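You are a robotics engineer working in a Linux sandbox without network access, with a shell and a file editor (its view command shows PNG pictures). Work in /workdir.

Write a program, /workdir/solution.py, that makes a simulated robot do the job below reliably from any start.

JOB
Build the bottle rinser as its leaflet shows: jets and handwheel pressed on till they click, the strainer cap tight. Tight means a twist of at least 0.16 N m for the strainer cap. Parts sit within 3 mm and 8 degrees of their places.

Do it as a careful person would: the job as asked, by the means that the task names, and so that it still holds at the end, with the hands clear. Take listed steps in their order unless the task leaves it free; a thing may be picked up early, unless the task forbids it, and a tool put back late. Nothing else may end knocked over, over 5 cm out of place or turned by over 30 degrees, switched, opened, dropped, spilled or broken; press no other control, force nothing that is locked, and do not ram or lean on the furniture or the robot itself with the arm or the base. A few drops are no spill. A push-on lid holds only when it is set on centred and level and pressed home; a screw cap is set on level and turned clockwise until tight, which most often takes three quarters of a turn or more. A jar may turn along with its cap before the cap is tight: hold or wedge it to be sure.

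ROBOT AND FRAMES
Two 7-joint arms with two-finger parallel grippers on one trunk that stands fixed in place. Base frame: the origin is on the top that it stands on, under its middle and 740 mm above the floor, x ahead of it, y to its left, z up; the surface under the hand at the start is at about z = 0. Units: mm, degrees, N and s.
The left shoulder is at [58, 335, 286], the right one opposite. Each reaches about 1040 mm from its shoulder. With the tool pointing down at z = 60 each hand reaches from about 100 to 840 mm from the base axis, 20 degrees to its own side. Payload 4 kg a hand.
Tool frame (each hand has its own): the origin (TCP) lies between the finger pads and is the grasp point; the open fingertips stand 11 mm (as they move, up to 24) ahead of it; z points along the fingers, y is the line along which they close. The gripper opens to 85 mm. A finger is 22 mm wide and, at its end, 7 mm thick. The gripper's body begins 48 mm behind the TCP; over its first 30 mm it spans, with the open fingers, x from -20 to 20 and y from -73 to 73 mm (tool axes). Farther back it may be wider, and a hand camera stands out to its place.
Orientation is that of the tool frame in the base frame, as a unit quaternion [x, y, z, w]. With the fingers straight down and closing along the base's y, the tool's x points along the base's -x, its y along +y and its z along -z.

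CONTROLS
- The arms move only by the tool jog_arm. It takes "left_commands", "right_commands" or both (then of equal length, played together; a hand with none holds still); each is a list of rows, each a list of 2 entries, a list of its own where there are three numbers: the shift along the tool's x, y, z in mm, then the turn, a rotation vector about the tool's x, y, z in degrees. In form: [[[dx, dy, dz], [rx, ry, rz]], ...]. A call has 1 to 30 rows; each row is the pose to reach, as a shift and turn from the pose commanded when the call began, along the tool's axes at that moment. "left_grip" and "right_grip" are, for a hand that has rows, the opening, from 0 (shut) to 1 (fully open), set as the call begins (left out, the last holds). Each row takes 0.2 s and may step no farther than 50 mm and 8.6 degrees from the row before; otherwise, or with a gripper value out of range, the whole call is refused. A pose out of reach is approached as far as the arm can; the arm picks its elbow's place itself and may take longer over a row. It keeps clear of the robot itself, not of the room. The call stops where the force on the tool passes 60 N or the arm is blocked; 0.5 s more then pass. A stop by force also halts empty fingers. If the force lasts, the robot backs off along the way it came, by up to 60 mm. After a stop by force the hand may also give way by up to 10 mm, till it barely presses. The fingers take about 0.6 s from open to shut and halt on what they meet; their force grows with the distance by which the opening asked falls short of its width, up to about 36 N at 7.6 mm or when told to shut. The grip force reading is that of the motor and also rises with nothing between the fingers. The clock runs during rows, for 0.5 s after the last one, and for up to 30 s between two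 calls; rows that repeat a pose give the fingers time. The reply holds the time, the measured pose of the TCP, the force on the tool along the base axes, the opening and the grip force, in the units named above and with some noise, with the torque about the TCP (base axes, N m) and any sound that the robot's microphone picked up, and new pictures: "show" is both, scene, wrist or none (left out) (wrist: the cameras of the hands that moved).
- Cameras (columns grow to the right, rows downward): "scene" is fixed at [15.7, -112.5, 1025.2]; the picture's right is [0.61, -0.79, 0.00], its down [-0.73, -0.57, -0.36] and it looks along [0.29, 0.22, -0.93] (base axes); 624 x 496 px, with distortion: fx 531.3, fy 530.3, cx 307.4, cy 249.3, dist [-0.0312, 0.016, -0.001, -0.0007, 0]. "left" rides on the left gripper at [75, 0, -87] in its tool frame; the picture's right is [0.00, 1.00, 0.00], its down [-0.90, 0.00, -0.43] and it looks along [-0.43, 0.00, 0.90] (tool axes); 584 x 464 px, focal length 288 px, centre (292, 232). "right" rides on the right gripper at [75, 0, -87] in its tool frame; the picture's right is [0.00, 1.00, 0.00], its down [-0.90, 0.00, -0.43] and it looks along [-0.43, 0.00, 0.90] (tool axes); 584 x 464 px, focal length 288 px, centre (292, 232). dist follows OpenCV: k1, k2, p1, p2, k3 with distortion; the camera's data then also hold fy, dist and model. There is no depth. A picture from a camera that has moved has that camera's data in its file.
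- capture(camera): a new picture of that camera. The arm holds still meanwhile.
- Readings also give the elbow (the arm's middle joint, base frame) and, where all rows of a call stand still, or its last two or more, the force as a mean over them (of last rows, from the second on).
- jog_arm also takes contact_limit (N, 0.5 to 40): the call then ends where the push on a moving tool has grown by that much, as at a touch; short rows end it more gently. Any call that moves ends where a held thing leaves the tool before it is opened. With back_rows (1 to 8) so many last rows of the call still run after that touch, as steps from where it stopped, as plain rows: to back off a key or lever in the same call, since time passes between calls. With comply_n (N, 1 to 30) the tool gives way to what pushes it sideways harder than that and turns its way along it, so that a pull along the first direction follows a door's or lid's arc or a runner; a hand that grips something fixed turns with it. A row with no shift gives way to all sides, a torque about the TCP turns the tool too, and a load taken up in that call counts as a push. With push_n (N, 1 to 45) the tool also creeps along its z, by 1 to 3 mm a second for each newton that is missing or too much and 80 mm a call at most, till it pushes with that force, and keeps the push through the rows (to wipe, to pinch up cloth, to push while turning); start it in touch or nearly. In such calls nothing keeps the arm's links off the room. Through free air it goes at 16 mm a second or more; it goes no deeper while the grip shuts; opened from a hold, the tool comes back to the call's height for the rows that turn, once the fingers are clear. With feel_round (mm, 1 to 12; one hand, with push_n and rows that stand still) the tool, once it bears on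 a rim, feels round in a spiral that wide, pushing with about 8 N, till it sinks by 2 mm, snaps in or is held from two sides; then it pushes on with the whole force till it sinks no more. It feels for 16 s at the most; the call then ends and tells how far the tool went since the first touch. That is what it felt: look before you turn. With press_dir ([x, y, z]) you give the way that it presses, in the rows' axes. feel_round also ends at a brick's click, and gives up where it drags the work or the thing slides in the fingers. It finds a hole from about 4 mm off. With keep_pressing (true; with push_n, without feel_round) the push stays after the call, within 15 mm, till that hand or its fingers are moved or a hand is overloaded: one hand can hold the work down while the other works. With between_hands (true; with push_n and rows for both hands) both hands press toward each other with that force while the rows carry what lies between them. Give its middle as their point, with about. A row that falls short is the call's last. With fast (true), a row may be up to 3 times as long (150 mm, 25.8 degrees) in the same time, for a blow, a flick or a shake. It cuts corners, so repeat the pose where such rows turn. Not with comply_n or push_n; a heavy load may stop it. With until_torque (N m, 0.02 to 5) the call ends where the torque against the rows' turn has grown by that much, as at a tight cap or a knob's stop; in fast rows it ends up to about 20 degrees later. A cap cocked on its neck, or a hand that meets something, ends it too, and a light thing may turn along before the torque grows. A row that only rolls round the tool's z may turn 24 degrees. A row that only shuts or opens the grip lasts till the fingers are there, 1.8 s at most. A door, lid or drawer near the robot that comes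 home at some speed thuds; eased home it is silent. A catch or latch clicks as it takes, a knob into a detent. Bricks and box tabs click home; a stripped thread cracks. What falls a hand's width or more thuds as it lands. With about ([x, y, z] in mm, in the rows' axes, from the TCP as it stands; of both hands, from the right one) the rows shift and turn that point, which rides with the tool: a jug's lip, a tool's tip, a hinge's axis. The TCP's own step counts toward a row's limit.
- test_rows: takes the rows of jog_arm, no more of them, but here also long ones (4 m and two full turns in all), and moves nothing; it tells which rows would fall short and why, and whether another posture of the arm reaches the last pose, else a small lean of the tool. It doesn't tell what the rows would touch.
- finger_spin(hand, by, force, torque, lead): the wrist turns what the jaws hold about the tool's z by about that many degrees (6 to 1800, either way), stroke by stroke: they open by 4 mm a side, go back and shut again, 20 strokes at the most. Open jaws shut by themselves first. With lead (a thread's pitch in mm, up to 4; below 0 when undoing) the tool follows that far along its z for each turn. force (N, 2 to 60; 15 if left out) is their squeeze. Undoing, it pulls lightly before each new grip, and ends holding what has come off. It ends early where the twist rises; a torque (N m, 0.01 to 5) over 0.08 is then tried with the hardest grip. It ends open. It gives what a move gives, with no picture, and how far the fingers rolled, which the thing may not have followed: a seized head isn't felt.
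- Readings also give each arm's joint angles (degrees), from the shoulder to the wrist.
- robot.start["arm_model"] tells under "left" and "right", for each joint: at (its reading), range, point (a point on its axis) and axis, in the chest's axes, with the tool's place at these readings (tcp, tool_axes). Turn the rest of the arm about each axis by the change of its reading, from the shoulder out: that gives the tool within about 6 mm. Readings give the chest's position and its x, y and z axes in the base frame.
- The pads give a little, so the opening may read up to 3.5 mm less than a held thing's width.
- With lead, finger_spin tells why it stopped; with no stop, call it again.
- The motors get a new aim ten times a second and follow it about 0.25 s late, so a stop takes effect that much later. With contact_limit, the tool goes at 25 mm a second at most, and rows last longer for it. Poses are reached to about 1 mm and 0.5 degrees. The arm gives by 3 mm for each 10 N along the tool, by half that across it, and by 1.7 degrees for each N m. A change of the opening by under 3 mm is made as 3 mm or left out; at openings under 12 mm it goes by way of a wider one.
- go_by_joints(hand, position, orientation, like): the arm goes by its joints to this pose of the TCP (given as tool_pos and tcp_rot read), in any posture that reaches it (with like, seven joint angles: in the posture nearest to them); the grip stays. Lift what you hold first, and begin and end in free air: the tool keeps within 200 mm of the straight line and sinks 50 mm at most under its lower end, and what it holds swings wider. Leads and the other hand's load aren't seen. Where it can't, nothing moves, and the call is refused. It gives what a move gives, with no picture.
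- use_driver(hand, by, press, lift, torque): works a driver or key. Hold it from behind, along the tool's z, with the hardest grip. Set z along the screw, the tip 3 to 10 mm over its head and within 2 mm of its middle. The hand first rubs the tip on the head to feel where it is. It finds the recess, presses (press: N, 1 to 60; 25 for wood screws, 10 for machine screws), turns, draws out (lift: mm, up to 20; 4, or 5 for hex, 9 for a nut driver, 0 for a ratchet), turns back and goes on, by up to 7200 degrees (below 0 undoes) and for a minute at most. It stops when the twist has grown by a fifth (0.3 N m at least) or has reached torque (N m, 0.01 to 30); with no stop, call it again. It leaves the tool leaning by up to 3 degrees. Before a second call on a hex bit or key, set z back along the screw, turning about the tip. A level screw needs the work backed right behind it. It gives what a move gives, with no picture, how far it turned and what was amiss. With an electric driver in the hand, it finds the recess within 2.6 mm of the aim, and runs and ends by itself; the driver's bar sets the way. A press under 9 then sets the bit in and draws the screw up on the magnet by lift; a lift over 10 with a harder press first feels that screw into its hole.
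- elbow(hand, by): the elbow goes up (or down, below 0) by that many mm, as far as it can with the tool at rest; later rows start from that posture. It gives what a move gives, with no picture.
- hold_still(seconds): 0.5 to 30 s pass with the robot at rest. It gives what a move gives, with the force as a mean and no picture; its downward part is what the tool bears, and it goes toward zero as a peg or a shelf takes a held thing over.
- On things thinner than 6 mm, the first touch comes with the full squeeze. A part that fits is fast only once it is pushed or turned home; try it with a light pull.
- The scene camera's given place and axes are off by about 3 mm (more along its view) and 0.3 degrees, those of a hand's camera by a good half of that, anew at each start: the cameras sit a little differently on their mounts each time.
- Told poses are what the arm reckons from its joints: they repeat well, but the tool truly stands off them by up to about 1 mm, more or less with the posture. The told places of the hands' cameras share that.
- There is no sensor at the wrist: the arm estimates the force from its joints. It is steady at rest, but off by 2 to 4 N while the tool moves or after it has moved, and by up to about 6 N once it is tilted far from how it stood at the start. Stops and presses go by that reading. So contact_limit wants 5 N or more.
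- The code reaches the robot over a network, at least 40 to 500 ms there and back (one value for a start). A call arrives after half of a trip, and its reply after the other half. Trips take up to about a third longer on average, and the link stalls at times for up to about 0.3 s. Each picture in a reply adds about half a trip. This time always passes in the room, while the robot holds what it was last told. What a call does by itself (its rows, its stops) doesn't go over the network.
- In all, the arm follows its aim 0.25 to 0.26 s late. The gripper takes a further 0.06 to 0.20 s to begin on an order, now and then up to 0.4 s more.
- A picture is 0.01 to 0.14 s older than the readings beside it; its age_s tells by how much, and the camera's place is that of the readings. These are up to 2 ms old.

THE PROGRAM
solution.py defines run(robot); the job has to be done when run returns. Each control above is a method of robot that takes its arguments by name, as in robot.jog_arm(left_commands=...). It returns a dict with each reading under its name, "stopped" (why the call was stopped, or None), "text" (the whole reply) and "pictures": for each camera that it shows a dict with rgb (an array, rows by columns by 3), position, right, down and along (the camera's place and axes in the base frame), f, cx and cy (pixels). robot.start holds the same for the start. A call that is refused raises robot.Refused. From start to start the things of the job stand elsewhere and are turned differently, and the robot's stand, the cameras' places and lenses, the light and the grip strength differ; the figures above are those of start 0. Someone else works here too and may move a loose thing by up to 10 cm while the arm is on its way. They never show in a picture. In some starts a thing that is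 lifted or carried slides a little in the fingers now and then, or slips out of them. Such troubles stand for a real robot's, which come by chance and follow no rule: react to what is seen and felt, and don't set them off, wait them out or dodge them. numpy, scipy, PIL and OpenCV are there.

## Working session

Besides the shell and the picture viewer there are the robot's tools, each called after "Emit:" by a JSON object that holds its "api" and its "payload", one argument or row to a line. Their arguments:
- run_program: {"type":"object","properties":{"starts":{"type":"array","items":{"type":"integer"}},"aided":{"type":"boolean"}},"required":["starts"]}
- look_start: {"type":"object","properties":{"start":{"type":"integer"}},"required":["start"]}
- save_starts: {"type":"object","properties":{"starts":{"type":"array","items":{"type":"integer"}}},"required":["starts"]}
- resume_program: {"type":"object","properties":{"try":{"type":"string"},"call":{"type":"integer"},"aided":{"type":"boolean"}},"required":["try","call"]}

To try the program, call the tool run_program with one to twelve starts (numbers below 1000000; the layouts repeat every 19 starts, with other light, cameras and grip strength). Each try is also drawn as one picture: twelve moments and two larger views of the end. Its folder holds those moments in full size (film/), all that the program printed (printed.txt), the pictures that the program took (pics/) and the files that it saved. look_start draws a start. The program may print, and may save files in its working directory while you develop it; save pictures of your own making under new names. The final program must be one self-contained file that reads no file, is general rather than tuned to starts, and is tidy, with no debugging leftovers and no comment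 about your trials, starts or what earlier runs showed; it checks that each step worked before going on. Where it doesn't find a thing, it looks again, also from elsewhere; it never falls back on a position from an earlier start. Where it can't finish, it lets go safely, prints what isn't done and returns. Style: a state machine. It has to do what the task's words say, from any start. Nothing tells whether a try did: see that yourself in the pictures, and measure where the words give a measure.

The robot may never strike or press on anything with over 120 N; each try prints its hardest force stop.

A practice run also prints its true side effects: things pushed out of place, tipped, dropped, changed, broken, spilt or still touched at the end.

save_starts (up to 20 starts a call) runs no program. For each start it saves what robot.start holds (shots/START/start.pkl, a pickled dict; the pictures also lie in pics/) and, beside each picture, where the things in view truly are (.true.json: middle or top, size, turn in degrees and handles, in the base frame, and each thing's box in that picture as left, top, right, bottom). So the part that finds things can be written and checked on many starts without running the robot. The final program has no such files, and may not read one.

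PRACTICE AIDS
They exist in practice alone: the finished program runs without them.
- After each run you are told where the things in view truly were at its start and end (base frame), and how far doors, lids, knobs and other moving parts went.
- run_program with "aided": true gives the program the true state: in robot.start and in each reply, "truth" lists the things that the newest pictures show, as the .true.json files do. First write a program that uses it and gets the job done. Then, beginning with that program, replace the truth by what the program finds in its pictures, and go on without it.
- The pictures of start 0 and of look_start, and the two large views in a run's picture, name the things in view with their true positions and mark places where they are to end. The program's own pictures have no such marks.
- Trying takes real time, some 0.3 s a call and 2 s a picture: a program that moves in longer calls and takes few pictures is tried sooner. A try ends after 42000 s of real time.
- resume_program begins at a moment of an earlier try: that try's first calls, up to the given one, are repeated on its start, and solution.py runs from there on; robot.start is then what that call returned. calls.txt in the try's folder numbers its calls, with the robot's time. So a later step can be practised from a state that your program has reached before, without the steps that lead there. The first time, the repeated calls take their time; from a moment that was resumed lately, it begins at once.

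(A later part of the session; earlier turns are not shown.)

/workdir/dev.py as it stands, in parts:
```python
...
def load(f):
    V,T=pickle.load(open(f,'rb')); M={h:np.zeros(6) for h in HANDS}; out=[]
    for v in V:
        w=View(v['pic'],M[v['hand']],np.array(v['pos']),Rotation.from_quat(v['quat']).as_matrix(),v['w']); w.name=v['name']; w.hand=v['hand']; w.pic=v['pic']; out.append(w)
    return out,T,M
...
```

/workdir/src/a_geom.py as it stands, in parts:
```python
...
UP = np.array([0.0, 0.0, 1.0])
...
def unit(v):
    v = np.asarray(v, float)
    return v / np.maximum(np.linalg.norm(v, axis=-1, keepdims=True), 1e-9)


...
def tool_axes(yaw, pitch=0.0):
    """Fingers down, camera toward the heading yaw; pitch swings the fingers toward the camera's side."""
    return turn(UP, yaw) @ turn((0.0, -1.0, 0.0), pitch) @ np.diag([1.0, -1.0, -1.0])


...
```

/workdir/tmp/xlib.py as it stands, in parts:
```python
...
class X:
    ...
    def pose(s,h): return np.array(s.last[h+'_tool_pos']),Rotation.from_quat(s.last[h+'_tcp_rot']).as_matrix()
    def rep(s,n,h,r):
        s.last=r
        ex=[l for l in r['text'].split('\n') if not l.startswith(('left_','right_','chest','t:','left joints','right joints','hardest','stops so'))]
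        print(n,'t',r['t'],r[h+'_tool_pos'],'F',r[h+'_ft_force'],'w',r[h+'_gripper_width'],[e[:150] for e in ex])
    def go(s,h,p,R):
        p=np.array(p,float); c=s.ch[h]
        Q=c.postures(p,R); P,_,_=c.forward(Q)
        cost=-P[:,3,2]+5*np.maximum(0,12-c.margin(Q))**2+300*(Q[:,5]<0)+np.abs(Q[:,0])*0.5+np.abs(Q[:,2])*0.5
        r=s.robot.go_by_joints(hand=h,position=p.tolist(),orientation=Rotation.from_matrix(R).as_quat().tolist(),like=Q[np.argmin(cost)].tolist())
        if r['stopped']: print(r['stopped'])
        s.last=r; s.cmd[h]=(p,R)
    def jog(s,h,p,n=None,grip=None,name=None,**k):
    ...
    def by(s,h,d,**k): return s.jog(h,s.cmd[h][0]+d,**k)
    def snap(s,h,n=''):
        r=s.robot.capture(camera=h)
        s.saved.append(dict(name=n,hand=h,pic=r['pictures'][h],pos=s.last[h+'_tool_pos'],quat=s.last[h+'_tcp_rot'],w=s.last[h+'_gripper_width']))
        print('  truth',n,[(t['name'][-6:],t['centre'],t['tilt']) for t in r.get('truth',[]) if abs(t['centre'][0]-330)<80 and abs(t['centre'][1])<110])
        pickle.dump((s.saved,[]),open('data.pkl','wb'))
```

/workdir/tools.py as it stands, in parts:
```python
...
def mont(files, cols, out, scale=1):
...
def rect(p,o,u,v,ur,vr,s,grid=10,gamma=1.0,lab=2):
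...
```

Emit:
{"api": "resume_program", "payload": {
  "try": "006_start0",
  "call": 86,
  "aided": true
}}

```text
start 0: the program ran to its end; ended at 264 s after 19 calls; force stops 0; side effects: none; picture: runs/008_start0/film.png
truly, at the start (base frame, mm): cup seal middle [249.0, 340.0, 17.0], turned 168.0 degrees; neck cone middle [199.0, 167.0, 20.0], turned -79.0 degrees; cup seal middle [332.0, 367.0, 5.0], turned -138.0 degrees; neck cone middle [345.0, 173.0, 26.0], turned -90.0 degrees; cup seal middle [142.0, 293.0, 5.0], turned 113.0 degrees; neck cone middle [439.0, 308.0, 26.0], turned 117.0 degrees; cup seal middle [357.0, -162.0, 17.0], turned -90.0 degrees; neck cone middle [439.0, 185.0, 26.0], turned -19.0 degrees; mesh strainer middle [299.0, -308.0, 29.0], turned 36.0 degrees; spray jet middle [514.0, 29.0, 10.0], turned -159.0 degrees; spray jet middle [445.0, -182.0, 57.0], turned -90.0 degrees; spray jet middle [394.0, -312.0, 22.0], turned -128.0 degrees; spray jet middle [342.0, -307.0, 22.0], turned 46.0 degrees; strainer cap middle [398.0, -231.0, 26.0], turned -105.0 degrees; valve handwheel middle [236.0, -160.0, 23.0], turned -74.0 degrees; rinser leaflet middle [631.0, 13.0, 133.0], turned -90.0 degrees
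truly, at the end (base frame, mm): cup seal middle [249.0, 340.0, 17.0], turned 168.0 degrees; neck cone middle [199.0, 167.0, 20.0], turned -79.0 degrees; cup seal middle [332.0, 367.0, 5.0], turned -138.0 degrees; neck cone middle [345.0, 173.0, 26.0], turned -90.0 degrees; cup seal middle [142.0, 293.0, 5.0], turned 113.0 degrees; neck cone middle [439.0, 308.0, 26.0], turned 118.0 degrees; cup seal middle [371.0, -15.0, 42.0], turned -90.0 degrees; neck cone middle [439.0, 185.0, 26.0], turned -19.0 degrees; mesh strainer middle [334.0, -237.0, 29.0], turned 44.0 degrees; spray jet middle [514.0, 29.0, 10.0], turned -159.0 degrees; spray jet middle [383.0, -303.0, 22.0], turned 149.0 degrees; spray jet middle [334.0, -292.0, 22.0], turned 129.0 degrees; strainer cap middle [372.0, -88.0, 66.0], turned -15.0 degrees; valve handwheel middle [285.0, -88.0, 59.0], turned -75.0 degrees; rinser base middle [338.0, 0.0, 36.0], turned -90.0 degrees; yellow parts board middle [347.0, 0.0, 14.0], turned -90.0 degrees
start t 243.9 [371.2, -15.9, 130.9] F [-1.3, 2.1, -1.1] w 50.0 []
  truth  [('p seal', [371.0, -15.0, 54.0], 1), ('er cap', [372.0, -88.0, 66.0], 0), ('dwheel', [285.0, -88.0, 59.0], 0), ('r base', [338.0, 0.0, 36.0], 0), (' board', [347.0, 0.0, 14.0], 0)]
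grip t 245.9 [371.3, -15.9, 130.9] F [-1.2, 2.2, -0.8] w 20.8 []
touch t 248.6 [370.7, -15.0, 82.4] F [-3.4, 2.4, 1.5] w 20.8 ["stopped in row 5 (right hand): the force on the tool changed by as much as was asked; the commanded pose now lies on the row's line, as far along as t"]
  truth  [('p seal', [371.0, -15.0, 54.0], 0), ('er cap', [372.0, -88.0, 66.0], 0), ('dwheel', [285.0, -88.0, 59.0], 0), ('r base', [338.0, 0.0, 36.0], 0), (' board', [347.0, 0.0, 14.0], 0)]
push5 t 251.0 [370.7, -15.0, 82.3] F [-4.2, 1.6, 5.2] w 20.8 []
  truth  [('p seal', [371.0, -15.0, 54.0], 0), ('er cap', [372.0, -88.0, 66.0], 0), ('dwheel', [285.0, -88.0, 59.0], 0), ('r base', [338.0, 0.0, 36.0], 0), (' board', [347.0, 0.0, 14.0], 0)]
push10 t 253.3 [370.8, -14.9, 80.8] F [-4.0, 0.0, 10.1] w 20.8 []
  truth  [('p seal', [371.0, -15.0, 52.0], 0), ('er cap', [372.0, -88.0, 66.0], 0), ('dwheel', [285.0, -88.0, 59.0], 0), ('r base', [338.0, 0.0, 36.0], 0), (' board', [347.0, 0.0, 14.0], 0)]
push15 t 255.6 [370.9, -14.8, 80.4] F [-4.8, -0.9, 14.5] w 21.2 []
  truth  [('p seal', [371.0, -15.0, 52.0], 0), ('er cap', [372.0, -88.0, 66.0], 0), ('dwheel', [285.0, -88.0, 59.0], 0), ('r base', [338.0, 0.0, 36.0], 0), (' board', [347.0, 0.0, 14.0], 0)]
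push20 t 258.0 [370.7, -15.0, 73.7] F [-3.5, 0.2, 16.9] w 21.2 []
  truth  [('p seal', [371.0, -15.0, 45.0], 0), ('er cap', [372.0, -88.0, 66.0], 0), ('dwheel', [285.0, -88.0, 59.0], 0), ('r base', [338.0, 0.0, 36.0], 0), (' board', [347.0, 0.0, 14.0], 0)]
push30 t 260.3 [371.4, -14.8, 68.3] F [-5.5, -2.3, 28.9] w 22.0 []
  truth  [('p seal', [371.0, -15.0, 41.0], 0), ('er cap', [372.0, -88.0, 66.0], 0), ('dwheel', [285.0, -88.0, 59.0], 0), ('r base', [338.0, 0.0, 36.0], 0), (' board', [347.0, 0.0, 14.0], 0)]
push40 t 262.6 [371.7, -14.9, 68.0] F [-7.6, -4.3, 40.1] w 22.4 []
  truth  [('p seal', [371.0, -15.0, 41.0], 0), ('er cap', [372.0, -88.0, 66.0], 0), ('dwheel', [285.0, -88.0, 59.0], 0), ('r base', [338.0, 0.0, 36.0], 0), (' board', [347.0, 0.0, 14.0], 0)]
  truth  [('p seal', [371.0, -15.0, 42.0], 0), ('er cap', [372.0, -88.0, 66.0], 0), ('dwheel', [285.0, -88.0, 59.0], 0), ('r base', [338.0, 0.0, 36.0], 0), (' board', [347.0, 0.0, 14.0], 0)]
```

```bash
cd /workdir
cat > tmp/t4.py <<'E'
def run(robot):
    x=X(robot); h='right'
    R=tool_axes(-90)
    x.by(h,[0,0,30],grip=52)
    x.go(h,[372.5,-88,140],R); x.jog(h,[372.5,-88,88.6])
    for i in range(3):
        r=robot.finger_spin(hand=h,by=360,force=15,torque=0.25,lead=2); x.rep('spin',h,r); x.snap(h)
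    x.cmd[h]=x.pose(h); x.by(h,[0,0,70])
    x.go(h,[330,-430,300],R)
    h='left'; R=tool_axes(0)
    x.go(h,[347,172,200],R);x.go(h,[347,172,110],R); x.by(h,[0,0,0],grip=72); x.jog(h,[346.5,172,43.1]); x.by(h,[0,0,0],n=4,grip=50,name='close'); x.by(h,[0,0,110])
    R=tool_axes(90); x.go(h,[372.2,-16.8,130],R); x.jog(h,[372.2,-16.8,86]); x.snap(h)
    x.by(h,[0,0,-14],n=10,contact_limit=6,name='touch'); x.snap(h)
    x.by(h,[0,0,0],n=8,push_n=10,name='push'); x.snap(h)
    x.by(h,[0,0,0],n=8,push_n=15,feel_round=2,name='feel'); x.snap(h)
    x.by(h,[0,0,0],n=4,grip=68,name='open'); x.by(h,[0,0,70]); x.snap(h)
    x.go(h,[330,430,300],R)
    h='right'; R=tool_axes(0)
    x.go(h,[445.8,-182,180],R); x.by(h,[0,0,0],grip=36); x.jog(h,[445.8,-182,87.8]); x.by(h,[0,0,0],n=4,grip=0,name='close'); x.by(h,[0,0,100])
    R=tool_axes(-90); x.go(h,[371,-15,180],R); x.jog(h,[371,-15,126]); x.snap(h)
    x.by(h,[0,0,-18],n=10,contact_limit=6,name='touch'); x.snap(h)
    x.by(h,[0,0,0],n=8,push_n=20,feel_round=3,name='feel'); x.snap(h)
    for f in (30,45):
        x.by(h,[0,0,0],n=8,push_n=f,name='push%d'%f); x.snap(h)
    x.by(h,[0,0,0],n=4,grip=24,name='open'); x.by(h,[0,0,70]); x.snap(h)
E
cat src/a_geom.py src/b_shapes.py src/c_vision.py tmp/xlib.py tmp/t4.py > solution.py; tail -2 runs/008_start0/calls.txt
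```

```text
104 263.9 s jog_arm
105 264.0 s capture
```

Emit:
{"api": "resume_program", "payload": {
  "try": "008_start0",
  "call": 104,
  "aided": true
}}

```text
start 0: the program ran to its end; ended at 408 s after 49 calls; force stops 0; side effects: none; picture: runs/009_start0/film.png
truly, at the start (base frame, mm): cup seal middle [249.0, 340.0, 17.0], turned 168.0 degrees; neck cone middle [199.0, 167.0, 20.0], turned -79.0 degrees; cup seal middle [332.0, 367.0, 5.0], turned -138.0 degrees; neck cone middle [345.0, 173.0, 26.0], turned -90.0 degrees; cup seal middle [142.0, 293.0, 5.0], turned 113.0 degrees; neck cone middle [439.0, 308.0, 26.0], turned 117.0 degrees; cup seal middle [357.0, -162.0, 17.0], turned -90.0 degrees; neck cone middle [439.0, 185.0, 26.0], turned -19.0 degrees; mesh strainer middle [299.0, -308.0, 29.0], turned 36.0 degrees; spray jet middle [514.0, 29.0, 10.0], turned -159.0 degrees; spray jet middle [445.0, -182.0, 57.0], turned -90.0 degrees; spray jet middle [394.0, -312.0, 22.0], turned -128.0 degrees; spray jet middle [342.0, -307.0, 22.0], turned 46.0 degrees; strainer cap middle [398.0, -231.0, 26.0], turned -105.0 degrees; valve handwheel middle [236.0, -160.0, 23.0], turned -74.0 degrees; rinser leaflet middle [631.0, 13.0, 133.0], turned -90.0 degrees
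truly, at the end (base frame, mm): cup seal middle [249.0, 340.0, 17.0], turned 168.0 degrees; neck cone middle [199.0, 167.0, 20.0], turned -79.0 degrees; cup seal middle [332.0, 367.0, 5.0], turned -138.0 degrees; neck cone middle [371.0, -16.0, 61.0], turned -3.0 degrees; cup seal middle [142.0, 293.0, 5.0], turned 113.0 degrees; neck cone middle [439.0, 308.0, 26.0], turned 118.0 degrees; neck cone middle [439.0, 185.0, 26.0], turned -19.0 degrees; mesh strainer middle [334.0, -237.0, 29.0], turned 44.0 degrees; spray jet middle [514.0, 29.0, 10.0], turned -159.0 degrees; spray jet middle [370.0, -15.0, 81.0], turned -180.0 degrees; spray jet middle [383.0, -303.0, 22.0], turned 149.0 degrees; spray jet middle [334.0, -292.0, 22.0], turned 129.0 degrees; strainer cap middle [372.0, -88.0, 64.0], turned 78.0 degrees; valve handwheel middle [285.0, -88.0, 59.0], turned -74.0 degrees; rinser base middle [338.0, 0.0, 36.0], turned -90.0 degrees; yellow parts board middle [347.0, 0.0, 14.0], turned -90.0 degrees
0), ('er cap', [372.0, -88.0, 64.0], 0), ('dwheel', [285.0, -88.0, 59.0], 0), ('r base', [338.0, 0.0, 36.0], 0)]
open t 368.9 [370.5, -16.6, 71.5] F [-0.4, 0.3, 0.4] w 68.0 []
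  truth  [('k cone', [371.0, -16.0, 61.0], 0), ('p seal', [371.0, -16.0, 43.0], 0), ('er cap', [372.0, -88.0, 64.0], 0), ('dwheel', [285.0, -88.0, 59.0], 0), ('r base', [338.0, 0.0, 36.0], 0)]
close t 382.2 [446.3, -182.2, 87.7] F [-1.8, 2.4, 0.9] w 13.6 []
  truth  [('k cone', [371.0, -16.0, 61.0], 0), ('p seal', [371.0, -16.0, 43.0], 0), ('ay jet', [371.0, -14.0, 95.0], 0), ('er cap', [372.0, -88.0, 64.0], 0), ('dwheel', [285.0, -88.0, 59.0], 0), ('r base', [338.0, 0.0, 36.0], 0)]
touch t 393.4 [371.4, -14.8, 122.2] F [-3.7, 0.6, 1.2] w 13.6 ["stopped in row 5 (right hand): the force on the tool changed by as much as was asked; the commanded pose now lies on the row's line, as far along as t"]
  truth  [('k cone', [371.0, -16.0, 61.0], 0), ('p seal', [371.0, -16.0, 43.0], 0), ('ay jet', [371.0, -14.0, 91.0], 0), ('er cap', [372.0, -88.0, 64.0], 0), ('dwheel', [285.0, -88.0, 59.0], 0), ('r base', [338.0, 0.0, 36.0], 0)]
feel t 399.9 [369.9, -16.3, 114.6] F [-2.0, 2.0, 3.0] w 13.6 ['the right tool went since the first touch: [-1.5, -1.4, -7.4]', 'stopped in row 8 (right hand): it sank and bears again, or is held from two sides; the commanded pose is now the measured one']
  truth  [('k cone', [371.0, -16.0, 61.0], 0), ('p seal', [371.0, -16.0, 43.0], 0), ('ay jet', [370.0, -15.0, 84.0], 1), ('er cap', [372.0, -88.0, 64.0], 0), ('dwheel', [285.0, -88.0, 59.0], 0), ('r base', [338.0, 0.0, 36.0], 0)]
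push30 t 402.2 [370.7, -16.0, 110.9] F [-6.5, -2.6, 30.9] w 13.6 ['heard: snap']
  truth  [('k cone', [371.0, -16.0, 61.0], 0), ('p seal', [371.0, -16.0, 43.0], 0), ('ay jet', [370.0, -15.0, 81.0], 1), ('er cap', [372.0, -88.0, 64.0], 0), ('dwheel', [285.0, -88.0, 59.0], 0), ('r base', [338.0, 0.0, 36.0], 0)]
push45 t 404.5 [370.7, -14.5, 106.7] F [-7.3, -5.1, 43.6] w 13.2 []
  truth  [('k cone', [371.0, -16.0, 61.0], 0), ('p seal', [371.0, -16.0, 43.0], 0), ('ay jet', [370.0, -15.0, 81.0], 2), ('er cap', [372.0, -88.0, 64.0], 0), ('dwheel', [285.0, -88.0, 59.0], 0), ('r base', [338.0, 0.0, 36.0], 0)]
open t 406.7 [370.4, -14.5, 106.7] F [-1.0, 1.1, 0.9] w 24.0 []
  truth  [('k cone', [371.0, -16.0, 61.0], 0), ('p seal', [371.0, -16.0, 43.0], 0), ('ay jet', [370.0, -15.0, 81.0], 2), ('er cap', [372.0, -88.0, 64.0], 0), ('dwheel', [285.0, -88.0, 59.0], 0), ('r base', [338.0, 0.0, 36.0], 0)]
```

```bash
cd /workdir && cut -c1-330 runs/009_start0/printed.txt | sed -e "s/('dwheel.*//" 
```

```text
spin t 296.9 [372.8, -87.7, 87.8] F [-1.6, 1.5, 1.5] w 51.1 ['fingers rolled: 232.0', 'strokes: 4', 'stopped: the twist at the wrist rose to the torque asked for']
  truth  [('p seal', [371.0, -15.0, 43.0], 0), ('er cap', [372.0, -88.0, 64.0], 0), 
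spin t 308.9 [373.0, -87.2, 87.7] F [-0.1, 3.1, 1.6] w 51.6 ['fingers rolled: 1.0', 'strokes: 2', 'stopped: the twist at the wrist rose to the torque asked for']
  truth  [('p seal', [371.0, -15.0, 43.0], 0), ('er cap', [372.0, -88.0, 64.0], 0), 
spin t 320.9 [373.3, -87.0, 87.8] F [-0.3, 0.9, 0.4] w 51.6 ['fingers rolled: 1.0', 'strokes: 2', 'stopped: the twist at the wrist rose to the torque asked for']
  truth  [('p seal', [371.0, -15.0, 43.0], 0), ('er cap', [372.0, -88.0, 64.0], 0), 
close t 337.0 [346.1, 172.0, 43.2] F [0.1, 0.9, -0.8] w 52.0 []
  truth  [('k cone', [372.0, -16.0, 69.0], 0), ('p seal', [371.0, -15.0, 43.0], 0), ('er cap', [372.0, -88.0, 64.0], 0), 
touch t 348.6 [371.4, -16.1, 78.1] F [-0.9, -0.2, 1.1] w 52.0 ["stopped in row 8 (left hand): the force on the tool changed by as much as was asked; the commanded pose now lies on the row's line, as far along as th"]
  truth  [('k cone', [371.0, -16.0, 61.0], 0), ('p seal', [371.0, -15.0, 42.0], 0), ('er cap', [372.0, -88.0, 64.0], 0), 
push t 351.0 [371.5, -16.6, 77.6] F [-4.2, 2.7, 11.4] w 52.0 []
  truth  [('k cone', [371.0, -16.0, 61.0], 0), ('p seal', [371.0, -15.0, 42.0], 0), ('er cap', [372.0, -88.0, 64.0], 0), 
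feel t 366.9 [370.5, -16.5, 71.7] F [-1.1, 1.5, 2.4] w 52.0 ['the left tool went since the first touch: [-0.8, 0.2, -5.6]', 'stopped in row 8 (left hand): it sank and bears again, or is held from two sides; the commanded pose is now the measured one']
  truth  [('k cone', [370.0, -16.0, 60.0], 0), ('p seal', [371.0, -16.0, 42.0], 0), ('er cap', [372.0, -88.0, 64.0], 0), 
open t 368.9 [370.5, -16.6, 71.5] F [-0.4, 0.3, 0.4] w 68.0 []
  truth  [('k cone', [371.0, -16.0, 61.0], 0), ('p seal', [371.0, -16.0, 43.0], 0), ('er cap', [372.0, -88.0, 64.0], 0), 
close t 382.2 [446.3, -182.2, 87.7] F [-1.8, 2.4, 0.9] w 13.6 []
  truth  [('k cone', [371.0, -16.0, 61.0], 0), ('p seal', [371.0, -16.0, 43.0], 0), ('ay jet', [371.0, -14.0, 95.0], 0), ('er cap', [372.0, -88.0, 64.0], 0), 
touch t 393.4 [371.4, -14.8, 122.2] F [-3.7, 0.6, 1.2] w 13.6 ["stopped in row 5 (right hand): the force on the tool changed by as much as was asked; the commanded pose now lies on the row's line, as far along as t"]
  truth  [('k cone', [371.0, -16.0, 61.0], 0), ('p seal', [371.0, -16.0, 43.0], 0), ('ay jet', [371.0, -14.0, 91.0], 0), ('er cap', [372.0, -88.0, 64.0], 0), 
feel t 399.9 [369.9, -16.3, 114.6] F [-2.0, 2.0, 3.0] w 13.6 ['the right tool went since the first touch: [-1.5, -1.4, -7.4]', 'stopped in row 8 (right hand): it sank and bears again, or is held from two sides; the commanded pose is now the measured one']
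  truth  [('k cone', [371.0, -16.0, 61.0], 0), ('p seal', [371.0, -16.0, 43.0], 0), ('ay jet', [370.0, -15.0, 84.0], 1), ('er cap', [372.0, -88.0, 64.0], 0), 
push30 t 402.2 [370.7, -16.0, 110.9] F [-6.5, -2.6, 30.9] w 13.6 ['heard: snap']
  truth  [('k cone', [371.0, -16.0, 61.0], 0), ('p seal', [371.0, -16.0, 43.0], 0), ('ay jet', [370.0, -15.0, 81.0], 1), ('er cap', [372.0, -88.0, 64.0], 0), 
push45 t 404.5 [370.7, -14.5, 106.7] F [-7.3, -5.1, 43.6] w 13.2 []
  truth  [('k cone', [371.0, -16.0, 61.0], 0), ('p seal', [371.0, -16.0, 43.0], 0), ('ay jet', [370.0, -15.0, 81.0], 2), ('er cap', [372.0, -88.0, 64.0], 0), 
open t 406.7 [370.4, -14.5, 106.7] F [-1.0, 1.1, 0.9] w 24.0 []
  truth  [('k cone', [371.0, -16.0, 61.0], 0), ('p seal', [371.0, -16.0, 43.0], 0), ('ay jet', [370.0, -15.0, 81.0], 2), ('er cap', [372.0, -88.0, 64.0], 0), 
```

```bash
cd /workdir
cat > tmp/t4.py <<'E'
def run(robot):
    x=X(robot); h='right'
    print(robot.start['arm_model'][h]['range'])
    x.snap(h)
    for off in ((1.5,0),(0,2),(-3,0)):
        x.jog(h,[370.8+off[0],-15.3+off[1],82]); x.snap(h,str(off))
        x.by(h,[0,0,-10],n=10,contact_limit=5,name='touch'); x.snap(h)
        x.by(h,[0,0,0],n=4,push_n=6,feel_round=3,name='feel'); x.snap(h)
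        x.by(h,[0,0,10])
    x.jog(h,[370.8+1.5,-15.3+1,85]);x.by(h,[0,0,-14],n=10,contact_limit=5,name='touch'); x.snap(h)
    x.by(h,[0,0,0],n=4,grip=45,name='open'); x.by(h,[0,0,20]); x.snap(h)
    x.by(h,[0,0,0],n=4,grip=21); x.jog(h,[370.9,-15.4,87])
    x.by(h,[0,0,-10],n=10,contact_limit=6,name='touch'); x.snap(h)
    for f in (15,30):
        x.by(h,[0,0,0],n=12,push_n=f,name='push%d'%f); x.snap(h)
    x.by(h,[0,0,50]); x.snap(h)
E
cat src/a_geom.py src/b_shapes.py src/c_vision.py tmp/xlib.py tmp/t4.py > solution.py
python3 - <<'E'
from dev import *
def lp(f):
    j=json.load(open(f+'.json')); 
    p={k:(np.array(v) if isinstance(v,list) else v) for k,v in j.items()}; p['rgb']=cv2.imread(f+'.png')[:,:,::-1]
    return p
p=lp('runs/006_start0/pics/146_left'); print({k:v for k,v in p.items() if k!='rgb'})
ims=[]
for n,c in (('146_left',(440.3,184,12)),('143_left',(440.3,184,12)),('146_left',(440.3,307,12))):
    p=lp('runs/006_start0/pics/'+n)
    d=np.array(c)-p['position']; u=unit(np.cross(d,UP))
    ims.append(rect(p,c,u,UP,(-35,35),(-15,45),8,grid=5,gamma=0.7))
mont(ims,3,'tmp/a.png')
E
```

```text
{'position': array([570.2, 244.7,  78.1]), 'right': array([ 0.36, -0.93,  0.03]), 'down': array([-0.15, -0.03,  0.99]), 'along': array([-0.92, -0.36, -0.15]), 'f': 288.0, 'cx': 292.0, 'cy': 232.0, 'age_s': 0.087}
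```

Emit:
{"api": "resume_program", "payload": {
  "try": "006_start0",
  "call": 81,
  "aided": true
}}

```text
start 0: the program ran to its end; ended at 311 s after 38 calls; force stops 0; side effects: none; picture: runs/010_start0/film.png
truly, at the start (base frame, mm): cup seal middle [249.0, 340.0, 17.0], turned 168.0 degrees; neck cone middle [199.0, 167.0, 20.0], turned -79.0 degrees; cup seal middle [332.0, 367.0, 5.0], turned -138.0 degrees; neck cone middle [345.0, 173.0, 26.0], turned -90.0 degrees; cup seal middle [142.0, 293.0, 5.0], turned 113.0 degrees; neck cone middle [439.0, 308.0, 26.0], turned 117.0 degrees; cup seal middle [357.0, -162.0, 17.0], turned -90.0 degrees; neck cone middle [439.0, 185.0, 26.0], turned -19.0 degrees; mesh strainer middle [299.0, -308.0, 29.0], turned 36.0 degrees; spray jet middle [514.0, 29.0, 10.0], turned -159.0 degrees; spray jet middle [445.0, -182.0, 57.0], turned -90.0 degrees; spray jet middle [394.0, -312.0, 22.0], turned -128.0 degrees; spray jet middle [342.0, -307.0, 22.0], turned 46.0 degrees; strainer cap middle [398.0, -231.0, 26.0], turned -105.0 degrees; valve handwheel middle [236.0, -160.0, 23.0], turned -74.0 degrees; rinser leaflet middle [631.0, 13.0, 133.0], turned -90.0 degrees
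truly, at the end (base frame, mm): cup seal middle [249.0, 340.0, 17.0], turned 168.0 degrees; neck cone middle [199.0, 167.0, 20.0], turned -79.0 degrees; cup seal middle [332.0, 367.0, 5.0], turned -138.0 degrees; neck cone middle [345.0, 173.0, 26.0], turned -90.0 degrees; cup seal middle [142.0, 293.0, 5.0], turned 113.0 degrees; neck cone middle [439.0, 308.0, 26.0], turned 118.0 degrees; cup seal middle [372.0, -18.0, 53.0], turned -106.0 degrees; neck cone middle [439.0, 185.0, 26.0], turned -19.0 degrees; mesh strainer middle [334.0, -237.0, 29.0], turned 44.0 degrees; spray jet middle [514.0, 29.0, 10.0], turned -159.0 degrees; spray jet middle [334.0, -292.0, 22.0], turned 129.0 degrees; strainer cap middle [372.0, -88.0, 66.0], turned -15.0 degrees; valve handwheel middle [285.0, -88.0, 59.0], turned -75.0 degrees; rinser base middle [338.0, 0.0, 36.0], turned -90.0 degrees; yellow parts board middle [347.0, 0.0, 14.0], turned -90.0 degrees; rinser leaflet middle [631.0, 13.0, 133.0], turned -90.0 degrees
.0], 0)]
feel t 267.9 [371.6, -14.8, 61.2] F [-1.5, 0.9, 2.6] w 32.5 ['the right tool went since the first touch: [0.3, -1.8, 0.1]', 'stopped in row 4 (right hand): it sank and bears again, or is held from two sides; the commanded pose is now the measured one']
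  truth  [('p seal', [371.0, -18.0, 55.0], 7), ('er cap', [372.0, -88.0, 66.0], 0), ('dwheel', [285.0, -88.0, 59.0], 0), ('r base', [338.0, 0.0, 36.0], 0)]
  truth (-3, 0) [('p seal', [368.0, -19.0, 76.0], 7), ('er cap', [372.0, -88.0, 66.0], 0), ('dwheel', [285.0, -88.0, 59.0], 0), ('r base', [338.0, 0.0, 36.0], 0)]
touch t 272.3 [368.4, -15.6, 71.8] F [-2.3, 1.4, 0.6] w 32.5 []
  truth  [('p seal', [368.0, -19.0, 65.0], 7), ('er cap', [372.0, -88.0, 66.0], 0), ('dwheel', [285.0, -88.0, 59.0], 0), ('r base', [338.0, 0.0, 36.0], 0)]
feel t 291.1 [363.3, -16.5, 61.4] F [2.4, -0.1, 5.6] w 32.8 ['the right tool went since the first touch: [-5.2, -1.2, -0.1]']
  truth  [('p seal', [363.0, -21.0, 56.0], 4), ('er cap', [372.0, -88.0, 66.0], 0), ('dwheel', [285.0, -88.0, 59.0], 0), ('r base', [338.0, 0.0, 36.0], 0)]
touch t 296.3 [372.0, -14.5, 71.1] F [-2.1, 2.7, 3.0] w 31.6 []
  truth  [('p seal', [372.0, -18.0, 60.0], 1), ('er cap', [372.0, -88.0, 66.0], 0), ('dwheel', [285.0, -88.0, 59.0], 0), ('r base', [338.0, 0.0, 36.0], 0)]
open t 298.2 [372.1, -14.5, 71.2] F [-2.0, 2.8, 3.3] w 45.6 []
  truth  [('p seal', [373.0, -19.0, 53.0], 20), ('er cap', [372.0, -88.0, 66.0], 0), ('dwheel', [285.0, -88.0, 59.0], 0), ('r base', [338.0, 0.0, 36.0], 0)]
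touch t 303.6 [370.8, -15.6, 85.4] F [-0.8, 1.8, 1.9] w 21.6 ["stopped in row 5 (right hand): the force on the tool changed by as much as was asked; the commanded pose now lies on the row's line, as far along as t"]
  truth  [('p seal', [373.0, -19.0, 53.0], 19), ('er cap', [372.0, -88.0, 66.0], 0), ('dwheel', [285.0, -88.0, 59.0], 0), ('r base', [338.0, 0.0, 36.0], 0)]
push15 t 306.7 [371.5, -14.9, 82.3] F [-2.6, 0.5, 16.4] w 22.0 []
  truth  [('p seal', [372.0, -19.0, 53.0], 15), ('er cap', [372.0, -88.0, 66.0], 0), ('dwheel', [285.0, -88.0, 59.0], 0), ('r base', [338.0, 0.0, 36.0], 0)]
push30 t 309.8 [371.4, -13.9, 80.9] F [-7.1, -1.5, 28.5] w 22.0 []
  truth  [('p seal', [372.0, -18.0, 53.0], 10), ('er cap', [372.0, -88.0, 66.0], 0), ('dwheel', [285.0, -88.0, 59.0], 0), ('r base', [338.0, 0.0, 36.0], 0)]
  truth  [('p seal', [372.0, -18.0, 53.0], 12), ('er cap', [372.0, -88.0, 66.0], 0), ('dwheel', [285.0, -88.0, 59.0], 0), ('r base', [338.0, 0.0, 36.0], 0)]
```

```bash
cd /workdir && cut -c1-250 runs/010_start0/printed.txt | sed -e "s/('er cap.*//" | head -16
```

```text
[[-175.0, 175.0], [-126.0, 126.0], [-175.0, 175.0], [2.0, 145.0], [-175.0, 175.0], [-117.0, 117.0], [-175.0, 175.0]]
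  truth  [('p seal', [371.0, -16.0, 57.0], 0), 
  truth (1.5, 0) [('p seal', [372.0, -15.0, 59.0], 0), 
touch t 241.2 [371.9, -14.8, 76.8] F [-1.8, 1.2, 1.6] w 32.0 ["stopped in row 9 (right hand): the force on the tool changed by as much as was asked; the commanded pose now lies on the row's line, as far along as t"]
  truth  [('p seal', [372.0, -15.0, 55.0], 5), 
feel t 257.0 [371.7, -14.7, 61.4] F [-3.6, 1.5, 0.8] w 32.5 ['the right tool went since the first touch: [-0.5, -0.2, -14.6]', 'stopped in row 4 (right hand): it sank and bears again, or is held from two sides; the commanded pose is now the measured 
  truth  [('p seal', [371.0, -18.0, 55.0], 7), 
  truth (0, 2) [('p seal', [371.0, -17.0, 76.0], 7), 
touch t 261.5 [371.1, -13.3, 72.0] F [-2.2, 2.8, 0.4] w 32.5 []
  truth  [('p seal', [371.0, -17.0, 66.0], 7), 
feel t 267.9 [371.6, -14.8, 61.2] F [-1.5, 0.9, 2.6] w 32.5 ['the right tool went since the first touch: [0.3, -1.8, 0.1]', 'stopped in row 4 (right hand): it sank and bears again, or is held from two sides; the commanded pose is now the measured one
  truth  [('p seal', [371.0, -18.0, 55.0], 7), 
  truth (-3, 0) [('p seal', [368.0, -19.0, 76.0], 7), 
touch t 272.3 [368.4, -15.6, 71.8] F [-2.3, 1.4, 0.6] w 32.5 []
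  truth  [('p seal', [368.0, -19.0, 65.0], 7), 
feel t 291.1 [363.3, -16.5, 61.4] F [2.4, -0.1, 5.6] w 32.8 ['the right tool went since the first touch: [-5.2, -1.2, -0.1]']
```

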